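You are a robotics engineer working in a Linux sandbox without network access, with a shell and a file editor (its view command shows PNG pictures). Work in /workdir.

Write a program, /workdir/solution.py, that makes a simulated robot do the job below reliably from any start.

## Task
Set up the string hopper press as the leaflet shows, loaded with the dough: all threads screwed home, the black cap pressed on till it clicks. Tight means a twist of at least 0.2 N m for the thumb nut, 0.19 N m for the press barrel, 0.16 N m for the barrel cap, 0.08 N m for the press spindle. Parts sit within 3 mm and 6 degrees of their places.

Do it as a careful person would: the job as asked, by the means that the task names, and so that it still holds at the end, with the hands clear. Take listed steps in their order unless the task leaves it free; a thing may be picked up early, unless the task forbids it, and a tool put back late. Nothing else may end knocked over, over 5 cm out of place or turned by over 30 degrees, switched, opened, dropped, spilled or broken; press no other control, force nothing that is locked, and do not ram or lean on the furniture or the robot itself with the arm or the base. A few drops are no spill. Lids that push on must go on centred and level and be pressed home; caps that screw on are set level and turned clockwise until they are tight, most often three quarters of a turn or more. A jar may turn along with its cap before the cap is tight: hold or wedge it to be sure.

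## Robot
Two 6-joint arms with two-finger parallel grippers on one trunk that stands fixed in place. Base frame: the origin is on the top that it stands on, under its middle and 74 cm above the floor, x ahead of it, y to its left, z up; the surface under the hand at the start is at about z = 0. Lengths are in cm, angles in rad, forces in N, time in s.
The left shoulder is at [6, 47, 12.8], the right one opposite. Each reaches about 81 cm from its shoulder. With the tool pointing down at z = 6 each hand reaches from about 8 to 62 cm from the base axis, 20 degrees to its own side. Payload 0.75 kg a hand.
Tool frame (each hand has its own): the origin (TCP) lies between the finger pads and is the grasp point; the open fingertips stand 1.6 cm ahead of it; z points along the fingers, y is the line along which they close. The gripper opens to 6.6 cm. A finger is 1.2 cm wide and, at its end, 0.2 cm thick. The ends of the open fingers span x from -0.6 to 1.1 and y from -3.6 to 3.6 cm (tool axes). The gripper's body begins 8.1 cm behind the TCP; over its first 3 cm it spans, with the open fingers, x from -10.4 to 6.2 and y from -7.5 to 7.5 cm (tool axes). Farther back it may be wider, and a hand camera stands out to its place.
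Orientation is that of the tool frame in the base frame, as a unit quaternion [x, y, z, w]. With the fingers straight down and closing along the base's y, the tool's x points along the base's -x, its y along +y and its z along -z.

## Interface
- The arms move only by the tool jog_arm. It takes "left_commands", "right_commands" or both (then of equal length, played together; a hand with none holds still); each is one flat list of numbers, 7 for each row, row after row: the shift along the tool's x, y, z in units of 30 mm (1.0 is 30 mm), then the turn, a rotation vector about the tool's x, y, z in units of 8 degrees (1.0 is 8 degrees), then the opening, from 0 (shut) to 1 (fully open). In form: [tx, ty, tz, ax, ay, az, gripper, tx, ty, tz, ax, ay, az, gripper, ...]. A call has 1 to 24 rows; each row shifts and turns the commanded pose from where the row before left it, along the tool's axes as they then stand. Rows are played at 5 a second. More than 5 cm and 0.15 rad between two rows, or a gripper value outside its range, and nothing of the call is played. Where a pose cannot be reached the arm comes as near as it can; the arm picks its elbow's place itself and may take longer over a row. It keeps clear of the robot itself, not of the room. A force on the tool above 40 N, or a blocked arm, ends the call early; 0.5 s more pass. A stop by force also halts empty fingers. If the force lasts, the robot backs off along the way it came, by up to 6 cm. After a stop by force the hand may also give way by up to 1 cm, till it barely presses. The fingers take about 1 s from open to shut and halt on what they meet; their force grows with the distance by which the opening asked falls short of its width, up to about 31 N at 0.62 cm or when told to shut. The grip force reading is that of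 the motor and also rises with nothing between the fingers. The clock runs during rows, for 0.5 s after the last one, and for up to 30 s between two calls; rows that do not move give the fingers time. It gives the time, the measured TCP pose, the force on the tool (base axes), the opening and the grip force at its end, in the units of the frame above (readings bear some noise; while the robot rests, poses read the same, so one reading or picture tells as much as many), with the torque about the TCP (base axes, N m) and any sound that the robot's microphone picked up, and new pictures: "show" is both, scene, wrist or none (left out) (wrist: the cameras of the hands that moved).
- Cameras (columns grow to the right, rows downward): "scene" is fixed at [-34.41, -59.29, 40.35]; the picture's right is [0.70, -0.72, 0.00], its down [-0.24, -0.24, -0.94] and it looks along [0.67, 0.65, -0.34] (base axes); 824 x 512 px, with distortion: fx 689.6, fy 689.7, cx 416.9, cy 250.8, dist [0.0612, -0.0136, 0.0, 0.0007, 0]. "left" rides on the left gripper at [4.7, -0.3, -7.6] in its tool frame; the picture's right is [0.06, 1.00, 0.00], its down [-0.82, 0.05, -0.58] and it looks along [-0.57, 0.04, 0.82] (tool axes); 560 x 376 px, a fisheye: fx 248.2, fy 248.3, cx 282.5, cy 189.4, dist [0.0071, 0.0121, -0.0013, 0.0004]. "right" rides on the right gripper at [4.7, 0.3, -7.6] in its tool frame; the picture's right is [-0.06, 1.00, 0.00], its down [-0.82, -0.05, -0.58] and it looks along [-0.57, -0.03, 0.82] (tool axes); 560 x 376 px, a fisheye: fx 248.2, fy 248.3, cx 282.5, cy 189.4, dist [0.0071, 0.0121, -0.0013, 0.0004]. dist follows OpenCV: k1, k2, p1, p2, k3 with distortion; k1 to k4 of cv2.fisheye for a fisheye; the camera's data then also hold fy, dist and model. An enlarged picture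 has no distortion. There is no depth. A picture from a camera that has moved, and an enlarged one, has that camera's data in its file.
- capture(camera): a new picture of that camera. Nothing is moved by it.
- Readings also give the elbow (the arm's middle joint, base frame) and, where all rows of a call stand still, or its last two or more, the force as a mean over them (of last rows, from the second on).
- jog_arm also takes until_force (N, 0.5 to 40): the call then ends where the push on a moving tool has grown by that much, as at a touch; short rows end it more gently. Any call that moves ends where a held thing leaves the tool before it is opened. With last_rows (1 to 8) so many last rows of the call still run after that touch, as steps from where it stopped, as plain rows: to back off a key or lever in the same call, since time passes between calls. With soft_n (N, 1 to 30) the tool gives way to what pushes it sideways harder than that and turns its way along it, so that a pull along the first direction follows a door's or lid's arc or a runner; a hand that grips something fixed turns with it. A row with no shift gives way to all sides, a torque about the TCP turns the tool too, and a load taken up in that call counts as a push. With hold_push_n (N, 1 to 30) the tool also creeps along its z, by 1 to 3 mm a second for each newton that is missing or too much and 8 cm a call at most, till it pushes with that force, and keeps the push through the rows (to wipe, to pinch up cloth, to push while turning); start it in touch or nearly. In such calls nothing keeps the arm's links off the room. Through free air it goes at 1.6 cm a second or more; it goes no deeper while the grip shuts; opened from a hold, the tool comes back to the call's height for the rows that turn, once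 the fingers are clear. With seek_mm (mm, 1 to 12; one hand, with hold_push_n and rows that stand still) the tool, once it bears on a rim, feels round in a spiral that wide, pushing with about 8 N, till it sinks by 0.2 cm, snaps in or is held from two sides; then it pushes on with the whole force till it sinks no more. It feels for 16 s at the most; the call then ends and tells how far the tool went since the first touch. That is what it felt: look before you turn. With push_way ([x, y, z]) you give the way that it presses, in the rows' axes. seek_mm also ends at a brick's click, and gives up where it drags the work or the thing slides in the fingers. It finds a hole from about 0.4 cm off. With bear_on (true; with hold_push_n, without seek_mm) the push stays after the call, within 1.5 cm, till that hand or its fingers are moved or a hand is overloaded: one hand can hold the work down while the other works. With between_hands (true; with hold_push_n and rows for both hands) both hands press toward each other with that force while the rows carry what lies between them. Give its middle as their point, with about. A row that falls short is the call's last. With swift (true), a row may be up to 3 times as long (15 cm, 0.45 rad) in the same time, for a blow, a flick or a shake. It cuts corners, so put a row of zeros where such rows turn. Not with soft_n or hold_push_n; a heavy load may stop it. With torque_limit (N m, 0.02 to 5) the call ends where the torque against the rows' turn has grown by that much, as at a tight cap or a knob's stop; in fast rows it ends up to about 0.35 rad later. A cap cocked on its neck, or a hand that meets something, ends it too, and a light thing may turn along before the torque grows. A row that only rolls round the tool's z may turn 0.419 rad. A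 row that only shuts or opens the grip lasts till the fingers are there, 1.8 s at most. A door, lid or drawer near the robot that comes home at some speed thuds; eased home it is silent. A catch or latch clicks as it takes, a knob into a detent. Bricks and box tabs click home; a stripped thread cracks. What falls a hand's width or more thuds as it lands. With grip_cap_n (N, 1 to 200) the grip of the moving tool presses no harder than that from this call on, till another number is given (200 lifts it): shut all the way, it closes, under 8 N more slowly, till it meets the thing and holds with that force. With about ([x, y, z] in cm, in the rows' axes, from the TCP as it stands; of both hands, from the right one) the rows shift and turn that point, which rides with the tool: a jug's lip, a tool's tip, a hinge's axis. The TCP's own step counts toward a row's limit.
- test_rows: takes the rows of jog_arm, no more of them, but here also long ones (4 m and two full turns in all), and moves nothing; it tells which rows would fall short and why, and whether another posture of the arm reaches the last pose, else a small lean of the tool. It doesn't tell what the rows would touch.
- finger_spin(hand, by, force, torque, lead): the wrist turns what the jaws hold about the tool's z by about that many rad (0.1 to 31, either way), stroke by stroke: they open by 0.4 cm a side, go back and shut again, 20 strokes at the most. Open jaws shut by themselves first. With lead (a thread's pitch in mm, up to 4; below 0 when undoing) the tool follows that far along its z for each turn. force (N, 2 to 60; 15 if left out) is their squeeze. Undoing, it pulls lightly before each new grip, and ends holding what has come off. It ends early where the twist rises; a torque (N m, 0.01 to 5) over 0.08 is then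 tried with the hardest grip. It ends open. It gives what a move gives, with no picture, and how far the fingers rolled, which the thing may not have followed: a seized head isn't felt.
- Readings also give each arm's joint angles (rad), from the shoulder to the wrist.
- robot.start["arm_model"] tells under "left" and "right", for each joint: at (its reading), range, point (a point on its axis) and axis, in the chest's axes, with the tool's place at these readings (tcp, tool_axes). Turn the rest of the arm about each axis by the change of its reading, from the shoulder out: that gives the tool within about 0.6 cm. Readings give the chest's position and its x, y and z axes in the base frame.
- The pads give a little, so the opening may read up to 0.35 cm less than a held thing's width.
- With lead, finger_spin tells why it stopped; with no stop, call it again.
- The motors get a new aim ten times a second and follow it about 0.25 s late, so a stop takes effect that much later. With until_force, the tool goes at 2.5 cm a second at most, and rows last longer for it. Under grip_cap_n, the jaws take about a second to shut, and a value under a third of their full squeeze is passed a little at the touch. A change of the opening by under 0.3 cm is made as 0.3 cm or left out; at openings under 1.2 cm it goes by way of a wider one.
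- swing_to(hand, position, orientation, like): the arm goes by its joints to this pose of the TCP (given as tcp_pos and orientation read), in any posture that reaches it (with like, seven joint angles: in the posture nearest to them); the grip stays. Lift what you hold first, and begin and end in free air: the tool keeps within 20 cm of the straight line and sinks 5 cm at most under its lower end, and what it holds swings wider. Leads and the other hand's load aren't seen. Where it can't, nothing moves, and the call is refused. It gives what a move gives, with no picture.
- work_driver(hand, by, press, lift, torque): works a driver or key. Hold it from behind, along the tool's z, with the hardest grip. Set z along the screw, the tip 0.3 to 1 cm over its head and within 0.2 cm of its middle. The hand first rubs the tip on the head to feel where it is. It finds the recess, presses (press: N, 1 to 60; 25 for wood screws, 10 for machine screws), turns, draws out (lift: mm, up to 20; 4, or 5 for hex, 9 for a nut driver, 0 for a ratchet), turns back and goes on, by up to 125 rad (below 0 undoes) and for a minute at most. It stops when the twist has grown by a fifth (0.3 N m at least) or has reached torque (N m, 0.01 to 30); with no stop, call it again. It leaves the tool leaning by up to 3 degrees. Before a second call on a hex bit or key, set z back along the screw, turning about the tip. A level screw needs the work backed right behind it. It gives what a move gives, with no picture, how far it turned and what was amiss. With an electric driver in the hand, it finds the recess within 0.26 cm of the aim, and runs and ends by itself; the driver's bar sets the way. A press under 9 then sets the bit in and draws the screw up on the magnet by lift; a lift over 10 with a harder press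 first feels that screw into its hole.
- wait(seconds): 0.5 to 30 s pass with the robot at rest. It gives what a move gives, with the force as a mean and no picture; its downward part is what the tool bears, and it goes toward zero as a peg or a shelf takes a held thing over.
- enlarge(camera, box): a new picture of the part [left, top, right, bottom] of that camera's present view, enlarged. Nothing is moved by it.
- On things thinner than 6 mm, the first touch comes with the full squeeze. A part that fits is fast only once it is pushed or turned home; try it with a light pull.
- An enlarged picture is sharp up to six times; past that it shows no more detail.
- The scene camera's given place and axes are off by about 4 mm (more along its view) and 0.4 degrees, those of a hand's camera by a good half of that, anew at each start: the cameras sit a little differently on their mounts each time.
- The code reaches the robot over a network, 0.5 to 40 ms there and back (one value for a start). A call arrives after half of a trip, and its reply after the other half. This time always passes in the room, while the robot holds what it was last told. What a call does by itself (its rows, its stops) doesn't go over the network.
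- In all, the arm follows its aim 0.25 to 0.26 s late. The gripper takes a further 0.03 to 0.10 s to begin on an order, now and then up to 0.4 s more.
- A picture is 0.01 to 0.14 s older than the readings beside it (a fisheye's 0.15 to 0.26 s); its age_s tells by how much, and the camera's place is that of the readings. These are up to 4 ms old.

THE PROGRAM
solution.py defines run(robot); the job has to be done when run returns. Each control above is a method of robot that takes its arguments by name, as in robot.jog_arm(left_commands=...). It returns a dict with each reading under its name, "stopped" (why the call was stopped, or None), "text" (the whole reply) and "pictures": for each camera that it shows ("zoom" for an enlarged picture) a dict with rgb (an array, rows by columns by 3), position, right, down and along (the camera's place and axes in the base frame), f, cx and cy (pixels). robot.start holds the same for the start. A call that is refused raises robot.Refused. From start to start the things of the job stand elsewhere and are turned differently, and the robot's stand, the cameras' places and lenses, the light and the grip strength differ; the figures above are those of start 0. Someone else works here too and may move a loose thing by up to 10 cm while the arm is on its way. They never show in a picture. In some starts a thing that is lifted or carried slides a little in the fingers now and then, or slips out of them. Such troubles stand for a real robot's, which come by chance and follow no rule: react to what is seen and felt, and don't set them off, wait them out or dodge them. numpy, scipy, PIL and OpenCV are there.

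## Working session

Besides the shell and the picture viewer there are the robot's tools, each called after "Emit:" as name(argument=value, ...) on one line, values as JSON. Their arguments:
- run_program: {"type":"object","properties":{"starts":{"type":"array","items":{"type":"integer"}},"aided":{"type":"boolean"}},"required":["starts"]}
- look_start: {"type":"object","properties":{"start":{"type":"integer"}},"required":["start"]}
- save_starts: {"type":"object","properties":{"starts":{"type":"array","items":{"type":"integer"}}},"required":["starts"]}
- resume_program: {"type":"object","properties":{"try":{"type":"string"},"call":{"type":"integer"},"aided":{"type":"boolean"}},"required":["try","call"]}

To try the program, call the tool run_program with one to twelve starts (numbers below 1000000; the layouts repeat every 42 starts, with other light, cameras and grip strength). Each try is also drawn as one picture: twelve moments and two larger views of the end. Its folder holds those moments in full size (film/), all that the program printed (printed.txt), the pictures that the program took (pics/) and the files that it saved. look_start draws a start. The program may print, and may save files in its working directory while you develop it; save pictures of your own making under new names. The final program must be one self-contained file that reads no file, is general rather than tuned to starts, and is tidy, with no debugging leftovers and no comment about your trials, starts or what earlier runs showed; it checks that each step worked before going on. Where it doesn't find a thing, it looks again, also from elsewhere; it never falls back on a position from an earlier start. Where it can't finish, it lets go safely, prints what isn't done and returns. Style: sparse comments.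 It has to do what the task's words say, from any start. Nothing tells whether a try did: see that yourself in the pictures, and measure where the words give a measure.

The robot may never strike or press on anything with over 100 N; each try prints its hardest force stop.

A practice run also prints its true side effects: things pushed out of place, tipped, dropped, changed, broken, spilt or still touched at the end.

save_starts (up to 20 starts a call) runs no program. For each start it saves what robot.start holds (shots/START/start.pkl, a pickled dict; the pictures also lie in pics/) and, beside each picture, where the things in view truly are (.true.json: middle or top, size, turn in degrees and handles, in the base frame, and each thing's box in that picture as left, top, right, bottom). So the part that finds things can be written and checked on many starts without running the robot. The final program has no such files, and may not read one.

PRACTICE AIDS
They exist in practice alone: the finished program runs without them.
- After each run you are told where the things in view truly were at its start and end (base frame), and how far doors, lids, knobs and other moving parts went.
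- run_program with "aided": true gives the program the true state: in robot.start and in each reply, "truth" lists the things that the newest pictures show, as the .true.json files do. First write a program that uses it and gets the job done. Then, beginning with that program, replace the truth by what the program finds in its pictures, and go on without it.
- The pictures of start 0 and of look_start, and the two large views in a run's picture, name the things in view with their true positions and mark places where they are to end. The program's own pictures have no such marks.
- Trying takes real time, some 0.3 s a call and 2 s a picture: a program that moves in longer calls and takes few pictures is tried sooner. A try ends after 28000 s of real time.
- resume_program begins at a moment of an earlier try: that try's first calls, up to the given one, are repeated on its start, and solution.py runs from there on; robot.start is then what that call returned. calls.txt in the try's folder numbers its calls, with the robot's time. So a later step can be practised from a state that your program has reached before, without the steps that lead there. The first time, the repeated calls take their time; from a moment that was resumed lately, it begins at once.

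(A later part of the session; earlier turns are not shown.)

Emit:
run_program(starts=[34,35,36,37,38,39,40,41])

```text
start 34: the program ran to its end; ended at 708 s after 1046 calls; force stops 0; side effects: pressed on wallx+ with the arm or base; picture: runs/042_start34/film.png
truly, at the start (base frame, cm): press base middle [32.5, -3.4, 4.5], turned -93.0 degrees; steel saucer middle [35.1, 35.0, 1.9], turned 128.0 degrees; press bridge middle [46.0, 27.5, 2.6], turned -90.0 degrees; steel disc middle [19.7, -22.5, 1.3], turned -108.0 degrees; star disc middle [16.7, 17.7, 0.6], turned -43.0 degrees; ribbon disc middle [19.4, 36.5, 1.1], turned 89.0 degrees; noodle disc middle [20.1, 30.8, 1.3], turned 93.0 degrees; dough roll middle [44.7, -33.4, 3.3], turned 140.0 degrees; press piston middle [20.2, -41.2, 2.3], turned -151.0 degrees; hand wheel middle [36.0, -22.2, 1.7], turned 78.0 degrees; thumb nut middle [36.3, 23.8, 1.8], turned -32.0 degrees; thumb nut middle [34.1, 10.9, 1.8], turned -15.0 degrees; press barrel middle [44.8, -24.5, 5.2], turned 82.0 degrees; barrel cap middle [33.4, -46.3, 2.4], turned -146.0 degrees; press spindle middle [29.0, -34.7, 2.2], turned -155.0 degrees; barrel board middle [33.9, -31.8, 1.7], turned -98.0 degrees
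truly, at the end (base frame, cm): press base middle [19.3, -2.7, 4.5], turned -109.0 degrees; steel saucer middle [35.1, 35.0, 1.9], turned 128.0 degrees; press bridge middle [46.0, 27.5, 2.6], turned -90.0 degrees; steel disc middle [19.7, -22.5, 1.3], turned -108.0 degrees; star disc middle [15.6, 5.5, 2.8], turned -49.0 degrees; ribbon disc middle [19.4, 36.5, 1.1], turned 89.0 degrees; noodle disc middle [20.1, 30.8, 1.3], turned 93.0 degrees; dough roll middle [44.7, -33.4, 3.3], turned 140.0 degrees; press piston middle [20.2, -41.2, 2.3], turned -151.0 degrees; hand wheel middle [36.0, -22.2, 1.7], turned 78.0 degrees; thumb nut middle [36.3, 23.8, 1.8], turned -32.0 degrees; thumb nut middle [34.1, 10.9, 1.8], turned -15.0 degrees; press barrel middle [44.8, -24.5, 5.2], turned 82.0 degrees; barrel cap middle [33.4, -46.3, 2.4], turned -146.0 degrees; press spindle middle [29.0, -34.7, 2.2], turned -155.0 degrees; wheel cap middle [46.7, -40.3, 1.7], turned 49.0 degrees
 was blocked (upper arm on something outside); the commanded pose is now the measured one.
Trying again, since the left arm was stopped: stopped in row 13 (left hand): the arm was blocked (upper arm on something outside); the commanded pose is now the measured one.
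Trying again, since the left arm was stopped: stopped in row 13 (left hand): the arm was blocked (upper arm on something outside); the commanded pose is now the measured one.
Trying again, since the left arm was stopped: stopped in row 13 (left hand): the arm was blocked (upper arm on something outside); the commanded pose is now the measured one.
Trying again, since the left arm was stopped: stopped in row 13 (left hand): the arm was blocked (upper arm on something outside); the commanded pose is now the measured one.
Trying again, since the left arm was stopped: stopped in row 13 (left hand): the arm was blocked (upper arm on something outside); the commanded pose is now the measured one.
Trying again, since the left arm was stopped: stopped in row 13 (left hand): the arm was blocked (upper arm on something outside); the commanded pose is now the measured one.
Trying again, since the left arm was stopped: stopped in row 13 (left hand): the arm was blocked (upper arm on something outside); the commanded pose is now the measured one.
Trying again, since the left arm was stopped: stopped in row 14 (left hand): the arm was blocked (upper arm on something outside); the commanded pose is now the measured one.
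Trying again, since the left arm was stopped: stopped in row 13 (left hand): the arm was blocked (upper arm on something outside); the commanded pose is now the measured one.
Trying again, since the left arm was stopped: stopped in row 13 (left hand): the arm was blocked (upper arm on something outside); the commanded pose is now the measured one.
Trying again, since the left arm was stopped: stopped in row 13 (left hand): the arm was blocked (upper arm on something outside); the commanded pose is now the measured one.
Trying again, since the left arm was stopped: stopped in row 13 (left hand): the arm was blocked (upper arm on something outside); the commanded pose is now the measured one.
Stopped: the left arm was stopped: stopped in row 13 (left hand): the arm was blocked (upper arm on something outside); the commanded pose is now the measured one.
Not in place: ribbon disc, noodle disc, saucer, bridge, first nut, second nut, steel disc, dough, barrel, piston, cap, spindle, wheel, black cap

start 35: the program ran to its end; ended at 2044 s after 1712 calls; force stops 0; side effects: none; picture: runs/042_start35/film.png
truly, at the start (base frame, cm): press base middle [36.3, 5.9, 4.5], turned -84.0 degrees; steel saucer middle [35.9, 45.7, 1.9], turned -180.0 degrees; press bridge middle [46.0, 37.5, 2.6], turned -90.0 degrees; steel disc middle [22.1, -14.0, 1.5], turned -76.0 degrees; star disc middle [19.7, 40.8, 1.2], turned 127.0 degrees; ribbon disc middle [27.2, 22.4, 1.5], turned -164.0 degrees; noodle disc middle [14.4, 22.7, 0.6], turned -105.0 degrees; dough roll middle [16.4, -22.0, 1.6], turned -93.0 degrees; press piston middle [22.5, -31.1, 2.3], turned 111.0 degrees; hand wheel middle [34.6, -13.7, 1.7], turned -149.0 degrees; thumb nut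 middle [24.4, 47.1, 1.8], turned 30.0 degrees; thumb nut middle [47.2, 25.0, 1.8], turned -101.0 degrees; press barrel middle [45.3, -12.7, 5.2], turned 90.0 degrees; barrel cap middle [50.1, -23.5, 2.6], turned 126.0 degrees; press spindle middle [28.5, -36.8, 1.4], turned 40.0 degrees; wheel cap middle [41.5, -36.0, 1.2], turned -12.0 degrees
truly, at the end (base frame, cm): press base middle [20.9, 5.8, 4.5], turned -75.0 degrees; steel saucer middle [23.3, 6.4, 3.2], turned 163.0 degrees; press bridge middle [23.2, 6.4, 7.7], turned -75.0 degrees; star disc middle [13.2, 10.6, 2.8], turned -136.0 degrees; ribbon disc middle [15.0, 4.3, 2.8], turned 104.0 degrees; noodle disc middle [16.5, -2.3, 2.8], turned 165.0 degrees; hand wheel middle [23.2, 6.4, 22.5], turned -10.0 degrees; thumb nut middle [21.4, 13.3, 8.4], turned 52.0 degrees; thumb nut middle [25.1, -0.6, 8.4], turned -20.0 degrees; press barrel middle [23.2, 6.4, 11.8], turned 30.0 degrees; barrel cap middle [23.2, 6.4, 16.5], turned 169.0 degrees; press spindle middle [23.2, 6.4, 20.1], turned 80.0 degrees; wheel cap middle [23.2, 6.4, 24.1], turned 123.0 degrees; bridge board middle [35.5, 34.0, 1.0], turned -90.0 degrees; barrel board middle [35.5, -21.5, 1.7], turned -90.0 degrees; press leaflet middle [62.6, 9.1, 13.3], turned -88.0 degrees
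Trying again, since the barrel has slid in the fingers.
Trying again, since the barrel has slid in the fingers.
The press is set up.

start 36: the program ran to its end; ended at 2428 s after 2022 calls; force stops 0; side effects: none; picture: runs/042_start36/film.png
truly, at the start (base frame, cm): press base middle [36.3, -2.7, 4.5], turned -169.0 degrees; steel saucer middle [29.4, 33.8, 1.9], turned 150.0 degrees; press bridge middle [46.0, 27.5, 2.6], turned -90.0 degrees; steel disc middle [45.6, -29.7, 1.5], turned 167.0 degrees; star disc middle [15.0, 25.9, 0.6], turned 79.0 degrees; noodle disc middle [14.7, 12.7, 0.6], turned 105.0 degrees; dough roll middle [25.5, -31.5, 3.3], turned -90.0 degrees; press piston middle [21.4, -44.4, 2.3], turned -100.0 degrees; hand wheel middle [35.2, -26.5, 1.7], turned -90.0 degrees; thumb nut middle [34.7, 18.9, 1.8], turned 59.0 degrees; thumb nut middle [47.3, 12.7, 1.8], turned 34.0 degrees; press barrel middle [45.4, -21.3, 3.6], turned -136.0 degrees; barrel cap middle [37.5, -43.3, 2.6], turned -45.0 degrees; press spindle middle [31.2, -36.1, 2.2], turned -1.0 degrees; wheel cap middle [39.4, -33.2, 1.7], turned -44.0 degrees; barrel board middle [35.5, -31.5, 1.7], turned -90.0 degrees
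truly, at the end (base frame, cm): press base middle [20.0, -0.4, 4.5], turned 178.0 degrees; steel saucer middle [20.1, -2.7, 3.2], turned -92.0 degrees; press bridge middle [19.9, -2.8, 7.7], turned 178.0 degrees; star disc middle [26.7, 5.7, 2.8], turned 58.0 degrees; ribbon disc middle [20.3, 5.8, 2.8], turned -2.0 degrees; noodle disc middle [13.6, 6.0, 2.8], turned 58.0 degrees; dough roll middle [20.1, -2.8, 10.6], turned -134.0 degrees; press piston middle [20.0, -2.9, 14.4], turned 33.0 degrees; hand wheel middle [20.0, -2.8, 22.5], turned -33.0 degrees; thumb nut middle [27.1, -3.0, 8.4], turned -70.0 degrees; thumb nut middle [12.7, -2.5, 8.4], turned -94.0 degrees; press barrel middle [19.9, -2.8, 11.8], turned 172.0 degrees; barrel cap middle [19.9, -2.8, 16.5], turned 74.0 degrees; press spindle middle [19.9, -2.8, 20.1], turned -123.0 degrees; wheel cap middle [19.9, -2.8, 24.1], turned 34.0 degrees; barrel board middle [35.5, -31.5, 1.7], turned -90.0 degrees
Trying again, since the right arm was stopped: stopped in row 8 (right hand): the held thing left the tool; the commanded pose is now the measured one.
The press is set up.

start 37: the program ran to its end; ended at 2615 s after 2177 calls; force stops 0; side effects: none; picture: runs/042_start37/film.png
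truly, at the start (base frame, cm): press base middle [35.5, -3.5, 4.5], turned -91.0 degrees; steel saucer middle [34.5, 32.0, 1.9], turned -90.0 degrees; press bridge middle [46.0, 27.5, 2.6], turned -90.0 degrees; steel disc middle [20.2, -18.2, 1.4], turned 49.0 degrees; star disc middle [23.8, 26.4, 1.5], turned -174.0 degrees; ribbon disc middle [4.9, 30.2, 0.6], turned -82.0 degrees; noodle disc middle [28.7, 14.5, 1.5], turned 78.0 degrees; dough roll middle [16.1, -27.2, 1.6], turned 85.0 degrees; press piston middle [20.5, -46.1, 2.0], turned 55.0 degrees; hand wheel middle [33.7, -24.7, 1.7], turned 88.0 degrees; thumb nut middle [34.9, 23.3, 1.8], turned 56.0 degrees; thumb nut middle [48.8, 10.7, 1.8], turned 136.0 degrees; press barrel middle [45.0, -20.2, 3.6], turned -98.0 degrees; barrel cap middle [51.8, -42.5, 2.3], turned 139.0 degrees; press spindle middle [35.4, -45.0, 2.1], turned -99.0 degrees; wheel cap middle [33.3, -34.2, 1.7], turned -130.0 degrees
truly, at the end (base frame, cm): press base middle [21.0, -4.0, 4.5], turned -107.0 degrees; steel saucer middle [23.2, -4.9, 3.2], turned 90.0 degrees; press bridge middle [23.3, -4.8, 7.7], turned -107.0 degrees; steel disc middle [23.3, -4.8, 8.4], turned -23.0 degrees; star disc middle [17.1, 4.0, 2.8], turned 132.0 degrees; ribbon disc middle [15.0, -2.1, 2.8], turned 73.0 degrees; noodle disc middle [13.2, -8.6, 2.8], turned 13.0 degrees; dough roll middle [23.1, -4.8, 10.6], turned -173.0 degrees; hand wheel middle [23.3, -4.9, 22.5], turned 1.0 degrees; thumb nut middle [25.4, 2.2, 8.4], turned 100.0 degrees; thumb nut middle [21.2, -11.6, 8.4], turned 77.0 degrees; press barrel middle [23.3, -4.8, 11.8], turned 128.0 degrees; barrel cap middle [23.3, -4.8, 16.5], turned 17.0 degrees; press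 spindle middle [23.3, -4.8, 20.1], turned -91.0 degrees; wheel cap middle [23.3, -4.8, 24.1], turned 167.0 degrees; barrel board middle [35.5, -31.5, 1.7], turned -90.0 degrees
Trying again, since the left arm was stopped: stopped in row 11 (left hand): the held thing left the tool; the commanded pose is now the measured one.
Trying again, since the saucer is not seen in the hand.
Trying again, since the saucer does not sit right.
Trying again, since the saucer does not sit right.
Trying again, since the saucer does not sit right.
Trying again, since the second nut has slid in the fingers.
Trying again, since the right arm was stopped: stopped in row 10 (right hand): the held thing left the tool; the commanded pose is now the measured one.
The press is set up.

start 38: the program ran to its end; ended at 1951 s after 1594 calls; force stops 0; side effects: none; picture: runs/042_start38/film.png
truly, at the start (base frame, cm): press base middle [33.4, 4.2, 4.5], turned 0.0 degrees; steel saucer middle [34.5, 42.0, 1.9], turned -90.0 degrees; press bridge middle [46.0, 37.5, 2.6], turned -90.0 degrees; steel disc middle [23.2, -15.7, 1.5], turned 58.0 degrees; star disc middle [26.1, 32.2, 1.5], turned -68.0 degrees; ribbon disc middle [17.6, 20.4, 0.6], turned -132.0 degrees; noodle disc middle [8.1, 24.6, 0.6], turned 49.0 degrees; dough roll middle [38.1, -33.1, 3.3], turned -102.0 degrees; press piston middle [43.4, -20.3, 2.3], turned 94.0 degrees; hand wheel middle [34.8, -17.1, 1.7], turned -89.0 degrees; thumb nut middle [34.6, 30.3, 1.8], turned 66.0 degrees; thumb nut middle [45.1, 18.0, 0.9], turned -41.0 degrees; press barrel middle [44.9, -13.2, 5.2], turned 91.0 degrees; barrel cap middle [51.2, -24.2, 2.3], turned 18.0 degrees; press spindle middle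 [33.3, -25.4, 2.2], turned -179.0 degrees; wheel cap middle [32.7, -32.1, 1.7], turned 37.0 degrees
truly, at the end (base frame, cm): press base middle [20.9, 3.9, 4.5], turned 7.0 degrees; steel saucer middle [20.5, 6.2, 3.2], turned -114.0 degrees; press bridge middle [20.5, 6.3, 7.7], turned -173.0 degrees; star disc middle [15.1, -3.0, 2.8], turned -52.0 degrees; ribbon disc middle [21.8, -2.3, 2.8], turned -173.0 degrees; noodle disc middle [28.1, -1.3, 2.8], turned 127.0 degrees; hand wheel middle [20.5, 6.3, 22.5], turned 169.0 degrees; thumb nut middle [13.4, 5.3, 8.4], turned -79.0 degrees; thumb nut middle [27.7, 7.2, 8.4], turned 108.0 degrees; press barrel middle [20.5, 6.3, 11.8], turned 129.0 degrees; barrel cap middle [20.5, 6.3, 16.5], turned 83.0 degrees; press spindle middle [20.5, 6.3, 20.1], turned 169.0 degrees; wheel cap middle [20.5, 6.3, 24.1], turned -34.0 degrees; bridge board middle [35.5, 34.0, 1.0], turned -90.0 degrees; barrel board middle [35.2, -22.1, 1.7], turned -89.0 degrees; press leaflet middle [62.0, 6.0, 13.3], turned -90.0 degrees
Trying again, since the star disc is not where it was.
The press is set up.

start 39: the program ran to its end; ended at 1953 s after 1734 calls; force stops 0; side effects: none; picture: runs/042_start39/film.png
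truly, at the start (base frame, cm): press base middle [31.3, 2.3, 4.5], turned -88.0 degrees; steel saucer middle [29.9, 39.0, 1.9], turned 175.0 degrees; press bridge middle [41.0, 32.5, 2.6], turned -90.0 degrees; steel disc middle [19.0, -17.0, 1.5], turned 139.0 degrees; star disc middle [18.3, 26.0, 1.5], turned -104.0 degrees; ribbon disc middle [8.9, 16.7, 0.6], turned -121.0 degrees; noodle disc middle [2.0, 30.0, 0.6], turned 151.0 degrees; dough roll middle [25.4, -27.8, 3.3], turned 120.0 degrees; press piston middle [36.6, -25.5, 2.3], turned 154.0 degrees; hand wheel middle [30.5, -16.6, 1.7], turned -82.0 degrees; thumb nut middle [34.3, 26.2, 1.8], turned 105.0 degrees; thumb nut middle [24.4, 20.3, 1.8], turned 61.0 degrees; press barrel middle [39.5, -18.0, 5.2], turned 91.0 degrees; barrel cap middle [27.0, -41.3, 2.4], turned 71.0 degrees; press spindle middle [35.7, -42.4, 1.4], turned -137.0 degrees; wheel cap middle [33.2, -36.6, 1.7], turned 134.0 degrees
truly, at the end (base frame, cm): press base middle [17.9, 2.7, 4.5], turned -92.0 degrees; steel saucer middle [20.4, 2.5, 3.2], turned -175.0 degrees; press bridge middle [20.3, 2.7, 7.7], turned -92.0 degrees; star disc middle [12.0, 9.6, 2.8], turned -151.0 degrees; ribbon disc middle [11.6, 2.8, 2.8], turned 89.0 degrees; noodle disc middle [11.6, -3.6, 2.8], turned 149.0 degrees; hand wheel middle [20.4, 2.7, 22.5], turned -73.0 degrees; thumb nut middle [20.1, -4.5, 8.4], turned 170.0 degrees; thumb nut middle [20.5, 9.9, 8.4], turned 157.0 degrees; press barrel middle [20.3, 2.7, 11.8], turned 117.0 degrees; barrel cap middle [20.3, 2.7, 16.5], turned -81.0 degrees; press spindle middle [20.3, 2.7, 20.1], turned 16.0 degrees; wheel cap middle [20.3, 2.7, 24.1], turned -163.0 degrees; bridge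 board middle [30.5, 29.0, 1.0], turned -90.0 degrees; barrel board middle [29.8, -26.9, 1.7], turned -89.0 degrees
Trying again, since the fingers missed the saucer.
The press is set up.

start 40: the program ran to its end; ended at 2072 s after 1643 calls; force stops 0; side effects: none; picture: runs/042_start40/film.png
truly, at the start (base frame, cm): press base middle [39.8, 8.0, 4.5], turned -90.0 degrees; steel saucer middle [34.5, 42.0, 1.9], turned -90.0 degrees; press bridge middle [46.0, 37.5, 2.6], turned -90.0 degrees; steel disc middle [37.7, -7.1, 1.2], turned 139.0 degrees; star disc middle [23.2, 19.2, 1.2], turned -1.0 degrees; ribbon disc middle [25.2, 45.7, 1.5], turned 68.0 degrees; noodle disc middle [10.2, 27.3, 0.6], turned 5.0 degrees; dough roll middle [16.8, -30.4, 1.6], turned -93.0 degrees; press piston middle [37.9, -26.3, 2.3], turned 75.0 degrees; hand wheel middle [35.2, -16.5, 1.7], turned -90.0 degrees; thumb nut middle [33.4, 28.5, 1.8], turned 104.0 degrees; thumb nut middle [46.4, 23.4, 1.8], turned 148.0 degrees; press barrel middle [45.3, -12.7, 5.2], turned 90.0 degrees; barrel cap middle [45.9, -35.7, 2.4], turned -129.0 degrees; press spindle middle [30.3, -30.1, 2.2], turned -121.0 degrees; wheel cap middle [20.9, -13.9, 1.7], turned 144.0 degrees
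truly, at the end (base frame, cm): press base middle [26.8, 5.8, 4.5], turned -73.0 degrees; steel saucer middle [29.1, 6.5, 3.2], turned -23.0 degrees; press bridge middle [29.1, 6.6, 7.7], turned 108.0 degrees; star disc middle [18.9, 10.3, 2.8], turned -12.0 degrees; ribbon disc middle [21.0, 4.0, 2.8], turned -73.0 degrees; noodle disc middle [22.9, -2.2, 2.8], turned 48.0 degrees; hand wheel middle [29.1, 6.6, 22.5], turned 70.0 degrees; thumb nut middle [27.0, 13.4, 8.4], turned -37.0 degrees; thumb nut middle [31.3, -0.3, 8.4], turned -140.0 degrees; press barrel middle [29.1, 6.6, 11.8], turned 107.0 degrees; barrel cap middle [29.1, 6.6, 16.5], turned 69.0 degrees; press spindle middle [29.1, 6.6, 20.1], turned -111.0 degrees; wheel cap middle [29.1, 6.6, 24.1], turned -131.0 degrees; bridge board middle [35.5, 34.0, 1.0], turned -90.0 degrees; barrel board middle [35.5, -21.5, 1.7], turned -90.0 degrees; press leaflet middle [63.0, 7.9, 13.3], turned -91.0 degrees
Trying again, since the saucer is not seen in the hand.
The press is set up.

start 41: the program ran to its end; ended at 1882 s after 1686 calls; force stops 0; side effects: none; picture: runs/042_start41/film.png
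truly, at the start (base frame, cm): press base middle [33.6, -2.7, 4.5], turned -82.0 degrees; steel saucer middle [33.3, 38.3, 1.9], turned 179.0 degrees; press bridge middle [46.2, 31.4, 2.6], turned -90.0 degrees; steel disc middle [19.9, -23.2, 1.3], turned -24.0 degrees; star disc middle [19.6, 35.7, 1.1], turned 110.0 degrees; ribbon disc middle [20.2, 26.5, 1.3], turned -171.0 degrees; noodle disc middle [21.4, 15.3, 1.5], turned -163.0 degrees; dough roll middle [30.3, -34.7, 3.3], turned 95.0 degrees; press piston middle [22.2, -37.1, 2.3], turned -47.0 degrees; hand wheel middle [35.1, -22.2, 1.7], turned 59.0 degrees; thumb nut middle [36.4, 26.4, 1.8], turned 173.0 degrees; thumb nut middle [45.3, 16.7, 1.8], turned 107.0 degrees; press barrel middle [47.8, -25.1, 3.5], turned -5.0 degrees; barrel cap middle [37.3, -44.0, 2.6], turned -88.0 degrees; press spindle middle [45.1, -32.4, 2.2], turned 172.0 degrees; wheel cap middle [37.9, -34.2, 1.7], turned 151.0 degrees
truly, at the end (base frame, cm): press base middle [20.3, -2.6, 4.5], turned -128.0 degrees; steel saucer middle [22.1, -4.1, 3.2], turned -100.0 degrees; press bridge middle [22.1, -4.0, 7.7], turned -128.0 degrees; steel disc middle [22.1, -3.9, 8.4], turned -34.0 degrees; star disc middle [19.5, 6.4, 2.8], turned 171.0 degrees; ribbon disc middle [15.3, 1.2, 2.8], turned -128.0 degrees; noodle disc middle [11.3, -3.9, 2.8], turned 111.0 degrees; dough roll middle [22.0, -4.0, 10.6], turned 133.0 degrees; press piston middle [22.0, -3.9, 14.4], turned -71.0 degrees; hand wheel middle [22.1, -4.0, 22.5], turned 26.0 degrees; thumb nut middle [26.6, 1.5, 8.4], turned 80.0 degrees; thumb nut middle [17.7, -9.8, 8.4], turned -1.0 degrees; press barrel middle [22.1, -4.0, 11.8], turned -46.0 degrees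; barrel cap middle [22.1, -4.0, 16.5], turned 128.0 degrees; press spindle middle [22.1, -4.0, 20.1], turned 22.0 degrees; wheel cap middle [22.1, -4.0, 24.1], turned -127.0 degrees
Trying again, since the left arm was stopped: stopped in row 13 (left hand): the arm was blocked (upper arm on something outside); the commanded pose is now the measured one.
The press is set up.
```

View /workdir/runs/042_start34/film.png

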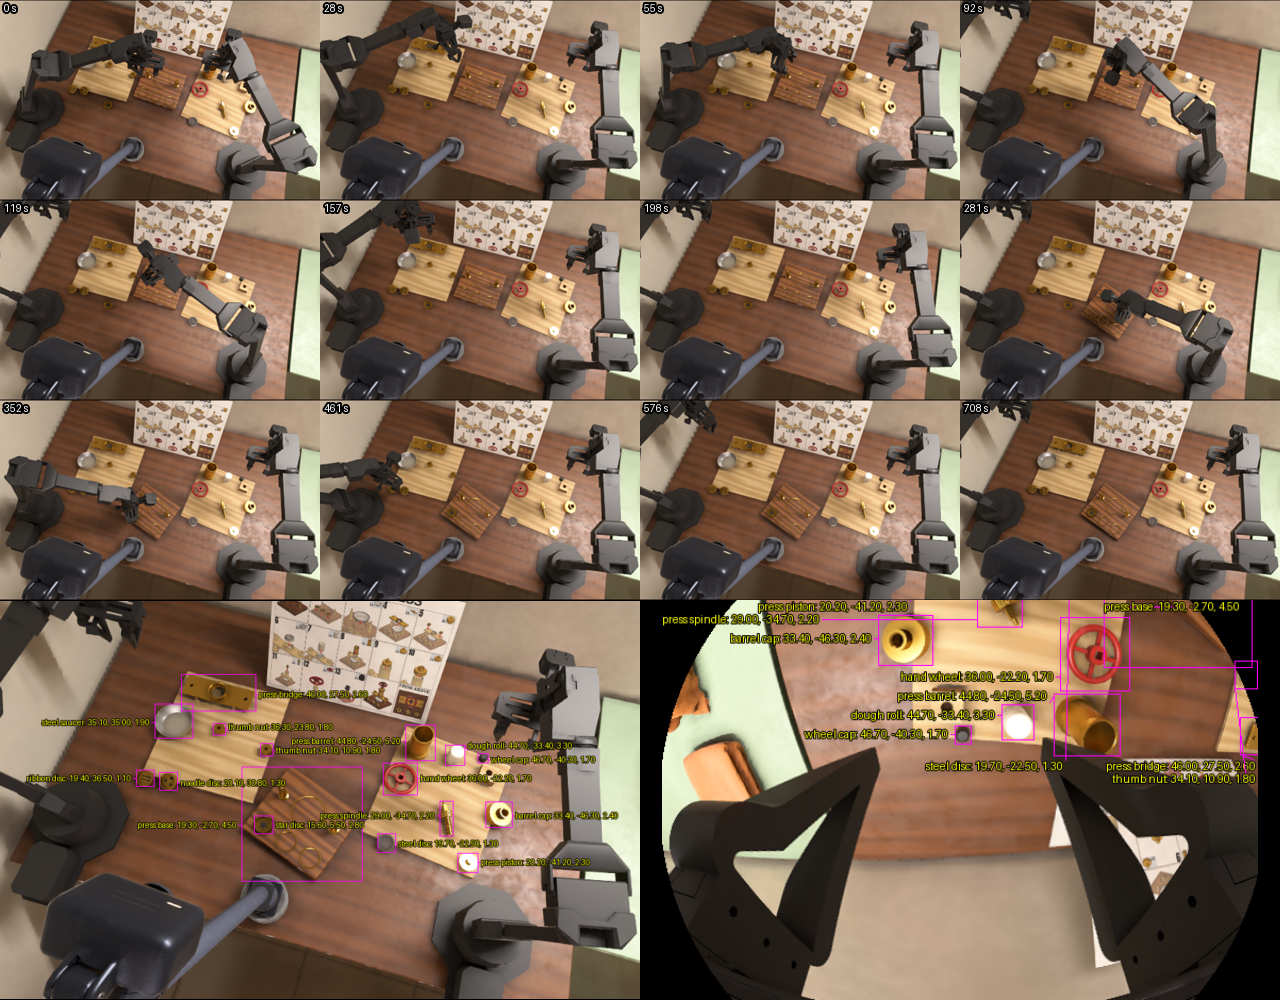

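```bash
cd /workdir/runs/042_start34; ls; ls pics | wc -l; cat printed.txt | cut -c1-200; wc -l calls.txt; head -3 calls.txt | cut -c1-400; grep -n "blocked" calls.txt | cut -c1-300 | head -20; grep -n "blocked" ../042_start41/calls.txt | cut -c1-300; grep -l "upper arm" /workdir/runs/*/log.txt /workdir/runs/*/printed.txt
```

```text
calls.txt
film
film.png
pics
printed.txt
solution.py
250
Trying again, since the left arm was stopped: stopped in row 13 (left hand): the arm was blocked (upper arm on something outside); the commanded pose is now the measured one.
Trying again, since the left arm was stopped: stopped in row 13 (left hand): the arm was blocked (upper arm on something outside); the commanded pose is now the measured one.
Trying again, since the left arm was stopped: stopped in row 13 (left hand): the arm was blocked (upper arm on something outside); the commanded pose is now the measured one.
Trying again, since the left arm was stopped: stopped in row 13 (left hand): the arm was blocked (upper arm on something outside); the commanded pose is now the measured one.
Trying again, since the left arm was stopped: stopped in row 13 (left hand): the arm was blocked (upper arm on something outside); the commanded pose is now the measured one.
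Trying again, since the left arm was stopped: stopped in row 13 (left hand): the arm was blocked (upper arm on something outside); the commanded pose is now the measured one.
Trying again, since the left arm was stopped: stopped in row 13 (left hand): the arm was blocked (upper arm on something outside); the commanded pose is now the measured one.
Trying again, since the left arm was stopped: stopped in row 13 (left hand): the arm was blocked (upper arm on something outside); the commanded pose is now the measured one.
Trying again, since the left arm was stopped: stopped in row 14 (left hand): the arm was blocked (upper arm on something outside); the commanded pose is now the measured one.
Trying again, since the left arm was stopped: stopped in row 13 (left hand): the arm was blocked (upper arm on something outside); the commanded pose is now the measured one.
Trying again, since the left arm was stopped: stopped in row 13 (left hand): the arm was blocked (upper arm on something outside); the commanded pose is now the measured one.
Trying again, since the left arm was stopped: stopped in row 13 (left hand): the arm was blocked (upper arm on something outside); the commanded pose is now the measured one.
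Trying again, since the left arm was stopped: stopped in row 13 (left hand): the arm was blocked (upper arm on something outside); the commanded pose is now the measured one.
Stopped: the left arm was stopped: stopped in row 13 (left hand): the arm was blocked (upper arm on something outside); the commanded pose is now the measured one.
Not in place: ribbon disc, noodle disc, saucer, bridge, first nut, second nut, steel disc, dough, barrel, piston, cap, spindle, wheel, black cap
1046 calls.txt
1 0.8 s swing_to
2 4.9 s jog_arm
3 5.7 s swing_to
/workdir/runs/005_start1/printed.txt
/workdir/runs/005_start19/printed.txt
/workdir/runs/042_start34/printed.txt
/workdir/runs/042_start41/printed.txt
```

```bash
cd /workdir; sed -n 720,932p solution.py
```

```text
    def call(self, name, **arguments):
        try:
            reply = getattr(self.robot, name)(**arguments)
        except self.robot.Refused as refusal:
            raise Trouble(f"{name} was refused: {refusal}") from None
        for arm in self.arms:
            arm.read(reply)
        self.clicked |= any(line.startswith("heard") and ("snap" in line or "click" in line)
                            for line in reply["text"].split("\n"))
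        self.slipped |= "left the tool" in (reply["stopped"] or "")
        return reply

    def lose_aim(self):
        self.aim, self.drift, self.synced = self.q.copy(), np.zeros(6), False

    def sync(self):
        """In free air: names the present pose as the commanded one, so that it is known again; bends a straight elbow."""
        if not self.synced or self.q[2] < 0.33 or abs(self.drift).max() > 0.02:
            aim = self.q + self.play(self.q).mean(0)
            if self.q[2] < 0.33:
                # with the wrist at its limit, the elbow can only bend upward
                aim[[1, 2, 4]] = aim[1] + aim[2] - 0.45, 0.45, 2.19
            M = self.bare(aim)[0]
            try:
                self.call("swing_to", hand=self.hand, position=M[:3, 3].tolist(),
                          orientation=Rotation.from_matrix(M[:3, :3]).as_quat().tolist(),
                          like=np.insert(aim * self.signs, 2, 0).tolist())
            except Trouble:
                return
            self.aim, self.drift, self.synced = aim, np.zeros(6), True

    def row(self, step):
        return [*(step[:3, 3] / 3), *(turn_vector(step) / (8 * DEG)), self.opening]

    def permits(self, path, stray):
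        """Asks whether the robot would let the arm pass these joints, and stray by some cm from the last."""
        lead_in = np.linspace(self.aim, path[0], 6, endpoint=False)
        poses = list(self.bare(np.r_[lead_in, path])[0])
        poses += [moved(poses[-1], stray * way) for way in (X, Y, -X, -Y)]
        rows = [self.row(inverse(a) @ b) for a, b in zip(poses, poses[1:])]
        text = self.call("test_rows", **{self.hand + "_commands": np.ravel(rows).tolist()})["text"]
        short = re.search(r"fall short: rows? ([\d, ]+)", text)
        return not short or int(re.findall(r"\d+", short[1])[-1]) < len(lead_in)

    def play(self, q):
        """By how much the aim has to lead each joint before it slides down and before it slides up."""
        reach = UPPER_ARM * np.sin(q[1] + CROOK) + FOREARM * np.sin(q[1] + q[2])
        sag = SAG.get(self.load.kind, 0) * norm((self.bare(q)[0][:3, 3] - self.shoulder)[:2]) / 48 if self.load else 0
        return 1e-3 * np.array([[-3, -8 - 0.72 * reach - sag, -14, -3.5, -5, -4], [3, -sag, 0, 3.5, 5, 4]])

    def send(self, aims, **options):
        """Plays joint aims as rows, one each fifth of a second."""
        reply = None
        while len(aims):
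            rows, here, last = [], self.bare(self.aim)[0], self.aim
            while len(aims) and len(rows) < 24:
                for share in 0.7 ** np.arange(12):
                    aim = last + share * (aims[0] - last)
                    step = inverse(here) @ self.bare(aim)[0]
                    if norm(step[:3, 3]) < 4.8 and norm(turn_vector(step)) < 0.147:
                        break
                aims = aims[1:] if share == 1 else aims
                rows.append(self.row(step))
                here, last = here @ step, aim
            reply = self.call("jog_arm", **{self.hand + "_commands": np.ravel(rows).tolist()}, **options)
            self.aim = last
            if reply["stopped"] or "as far as the arm can" in reply["text"]:
                self.lose_aim()
                raise Trouble(f"the {self.hand} arm was stopped: {reply['stopped'] or 'out of reach'}")
        return reply

    def follow(self, path, speed=3.0, **options):
        """Moves through joint waypoints at up to `speed` cm a row, leading each joint by its friction."""
        points = [self.q]
        for q in path:
            points += list(np.linspace(points[-1], q, 2 + int(abs(q - points[-1]).max() / 0.03))[1:])
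        points = np.array(points)
        M = self.bare(points)[0]
        turns = Rotation.from_matrix(np.swapaxes(M[1:, :3, :3], 1, 2) @ M[:-1, :3, :3]).magnitude()
        cost = np.r_[0, np.cumsum(np.maximum(norm(np.diff(M[:, :3, 3], axis=0), axis=1) / speed, turns / 0.135) + 1e-9)]
        count = int(cost[-1] + 1)
        pace = np.r_[0.3, 0.7, np.ones(count - 2), 0.7, 0.3] if count > 2 else np.ones(count)
        marks = np.cumsum(pace) / pace.sum() * cost[-1]
        aims, lead, before = [], self.aim - self.q, self.q
        for q in np.stack([np.interp(marks, cost, joint) for joint in points.T], 1):
            low, high = self.play(q) + self.drift
            lead = np.where(q - before > 3e-4, high, np.where(q - before < -3e-4, low, np.clip(lead, low, high)))
            aims.append(q + lead)
            before = q
        return self.send(aims + aims[-1:], **options)

    def line(self, goal, speed=1.5, **options):
        start = self.tool()
        step = difference(goal, start)
        shares = np.linspace(0, 1, 2 + int(norm(step[:3]) / 1.5 + norm(step[3:]) / 0.15))[1:]
        path, reached = self.solve([stepped(start, share * step) for share in shares])
        if not reached[-1] or abs(np.diff(np.r_[[self.q], path], axis=0)).max() > 1.0:
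            raise Trouble("a straight move leaves the arm's range")
        return self.follow(path, speed, **options)

    def roll(self, angle, rate=0.4, **options):
        """Turns the last joint alone; tells whether a rising twist ended the turn."""
        count = int(abs(angle) / rate) + 1
        rows = [[0, 0, 0, 0, 0, angle / count / (8 * DEG), self.opening]] * count
        for first in range(0, count, 24):
            reply = self.call("jog_arm", **{self.hand + "_commands": np.ravel(rows[first:first + 24]).tolist()}, **options)
            if reply["stopped"]:
                self.lose_aim()
                return True
        self.aim = self.aim + angle * np.eye(6)[5]
        return False

    def rest(self, rows=1):
        """Takes the strain off the joints, so that they stop creeping."""
        return self.send([self.q + self.play(self.q).mean(0) + self.drift] * rows)

    def settle(self, goal, point=(0, 0, 0), across=0.05, along=0.1, angle=0.01, tries=10, way=Z):
        """Nudges a few joints at a time until a point of the tool is at its goal."""
        stalls, edge = np.zeros(6), np.zeros(6)
        subsets = np.indices((2,) * 6).reshape(6, -1).T[1:]
        W = np.diag([1 / across] * 3 + [1 / angle] * 3)
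        W[:3, :3] += np.outer(way, way) * (1 / along - 1 / across)
        for attempt in range(tries + 1):
            here = self.tool()
            miss = W @ difference(goal @ frame(p=point), here @ frame(p=point))
            if norm(miss) < 1.25 or attempt == tries or attempt and norm(self.force) > 27:
                return
            J = self.jacobian(self.q)
            J[:3] += cross(J[3:].T, here[:3, :3] @ point).T
            A = (W @ J) * subsets[:, None, :]
            At = np.swapaxes(A, 1, 2)
            steps = np.linalg.solve(At @ A + 300 * np.eye(6), (At @ miss)[..., None])
            scatter = (A ** 2).sum((1, 2)) * 0.0007 ** 2
            want = steps[np.argmin((((A @ steps)[..., 0] - miss) ** 2).sum(1) + scatter), :, 0]
            low, high = self.play(self.q) + self.drift
            middle, width, ways, before = (low + high) / 2, (high - low) / 2, np.sign(want), self.q
            lead = np.where(ways == edge, self.aim - before + ways * stalls * 0.12 * width,
                            middle + ways * width * np.where(abs(want) > 0.006, 0.9, 0.65))
            lead = np.clip(np.where(ways == 0, middle, lead), middle - 4 * width, middle + 4 * width)
            self.send([before + want + lead] * 2)
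            slid = (self.q - before) * ways > 0.001
            self.drift += np.where(slid, 0.2 * (self.aim - self.q - middle - ways * width), 0)
            stalls, edge = np.where(slid | (ways != edge), 0, stalls) + (~slid), ways

    def grip(self, gap, force=None, rows=1):
        self.opening = float(np.clip(gap / WIDEST, 0, 1))
        return self.send([self.aim] * rows, **({} if force is None else {"grip_cap_n": force}))

    def picture(self, points=None, margin=8, smallest=70):
        """A fisheye picture, or an enlarged one of the box round some points."""
        if points is None:
            view = View(self.call("capture", camera=self.hand)["pictures"][self.hand])
        else:
            self.lens.pose = self.tool() @ self.mount
            pixels = np.clip(self.lens.project(points), 0, self.lens.size)
            half = np.clip(np.ptp(pixels, axis=0).max() / 2 + margin, smallest / 2, 150)
            middle = np.clip((pixels.min(0) + pixels.max(0)) / 2, half, self.lens.size - half)
            box = np.r_[middle - half, middle + half].round().astype(int).tolist()
            view = View(self.call("enlarge", camera=self.hand, box=box)["pictures"]["zoom"])
        return self.masked(view, self.q, self.gap)

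    def masked(self, view, q, gap):
        """Gives a view its true pose and marks what the fingers and the rim of the lens hide."""
        view.pose, view.q, view.gap, view.arm = self.tool(q) @ self.mount, q, gap, self
        hidden = np.zeros_like(view.free)
        for side in (-1, 1):
            for corners in FINGER_COVER:
                line = np.concatenate(np.linspace(corners, np.roll(corners, -1, 0), 8, axis=1))
                pixels = view.pixels(carry(inverse(self.mount), (line + (0, gap / 2, 0)) * (1, side, 1)))
                cv2.fillPoly(hidden, [np.clip(pixels, -2e4, 2e4).round().astype(np.int32)], 1)
        if view.fisheye is not None:
            rows, columns = np.indices(hidden.shape)
            hidden[np.hypot(columns - view.centre[0], rows - view.centre[1]) > 1.09 * view.f[0]] = 1
        view.free = 1 - cv2.dilate(hidden, np.ones((5, 5), np.uint8))
        return view

    def sight_fingers(self):
        """Finds the camera's true place on the hand from the outlines of the open fingers."""
        self.grip(WIDEST, rows=2)
        lines, views = finger_lines(self.gap), [self.picture()]
        for side in (-1, 1):
            corners = np.array([(1, 0, 1.6), (2, 1.0, -2.5), (-0.6, -0.7, -1)]) + (0, self.gap / 2, 0)
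            views.append(self.picture(carry(self.tool(), corners * (1, side, 1)), 14))
        for view in views:
            view.pose, view.free = self.mount, np.ones_like(view.free)
        wide = views[0]
        points, _, normals, _, _ = outline(wide, lines, np.eye(4), 5.0)
        shifts = np.mgrid[-0.9:0.91:0.06, -0.9:0.91:0.06, -1.4:1.41:0.2].reshape(3, -1).T
        pixels = wide.pixels(carry(inverse(self.mount), points) + shifts[:, None])
        light = cv2.GaussianBlur(np.log(wide.rgb[..., 0] + np.float32(14)), (0, 0), 1.0)
        inside, outside = (cv2.remap(light, (pixels + k * normals).astype(np.float32), None, cv2.INTER_LINEAR)
                           for k in (-2, 2))
        guess = frame(p=self.mount[:3, :3] @ shifts[np.clip(outside - inside, -0.2, 0.5).mean(1).argmax()])
        fit = refine(views[1:], lines, guess, belief(guess, 0.5, 0.003), 7.0, spacing=8.0)
        if fit.score > 0.5:
            self.bracket = inverse(fit.pose) @ self.mount
        return fit.score > 0.5


FINGER_COVER = [np.array(corners) for corners in (
    [(0.82, 0, 1.5), (0.82, 0.2, 1.5), (2.0, 2.7, -4.2), (2.7, 3.3, -5.2), (-0.2, 5.5, -9.5), (-3.4, 2, -9),
     (-2.9, 0.62, -5.4), (-0.18, 0, 1.5)],
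    [(0.82, 0, 1.5), (2.7, 0.5, -4.6), (3.3, 0.7, -5.4), (3.3, 3.0, -5.4), (1.8, 4.5, -9), (0.8, 0.5, -9), (-2.9, 0.62, -5.4)])]


def finger_lines(gap):
    edges = (([(0.82, 0.188, 1.5), (1.98, 2.638, -4.2)], (1, 1, 0.3)), ([(-0.18, 0, 1.5), (-2.55, 0.664, -5)], -Y),
             ([(0.82, 0, 1.5), (-0.18, 0, 1.5)], Z - Y))
    return Shape(*[Wire(np.add(ends, (0, gap / 2, 0)) * (1, side, 1), np.multiply(out, (1, side, 1)))
                   for ends, out in edges for side in (-1, 1)], colour="black")


# likely sizes of six joint offsets, the sag of four joints, and the camera's shift and turn on the hand
```

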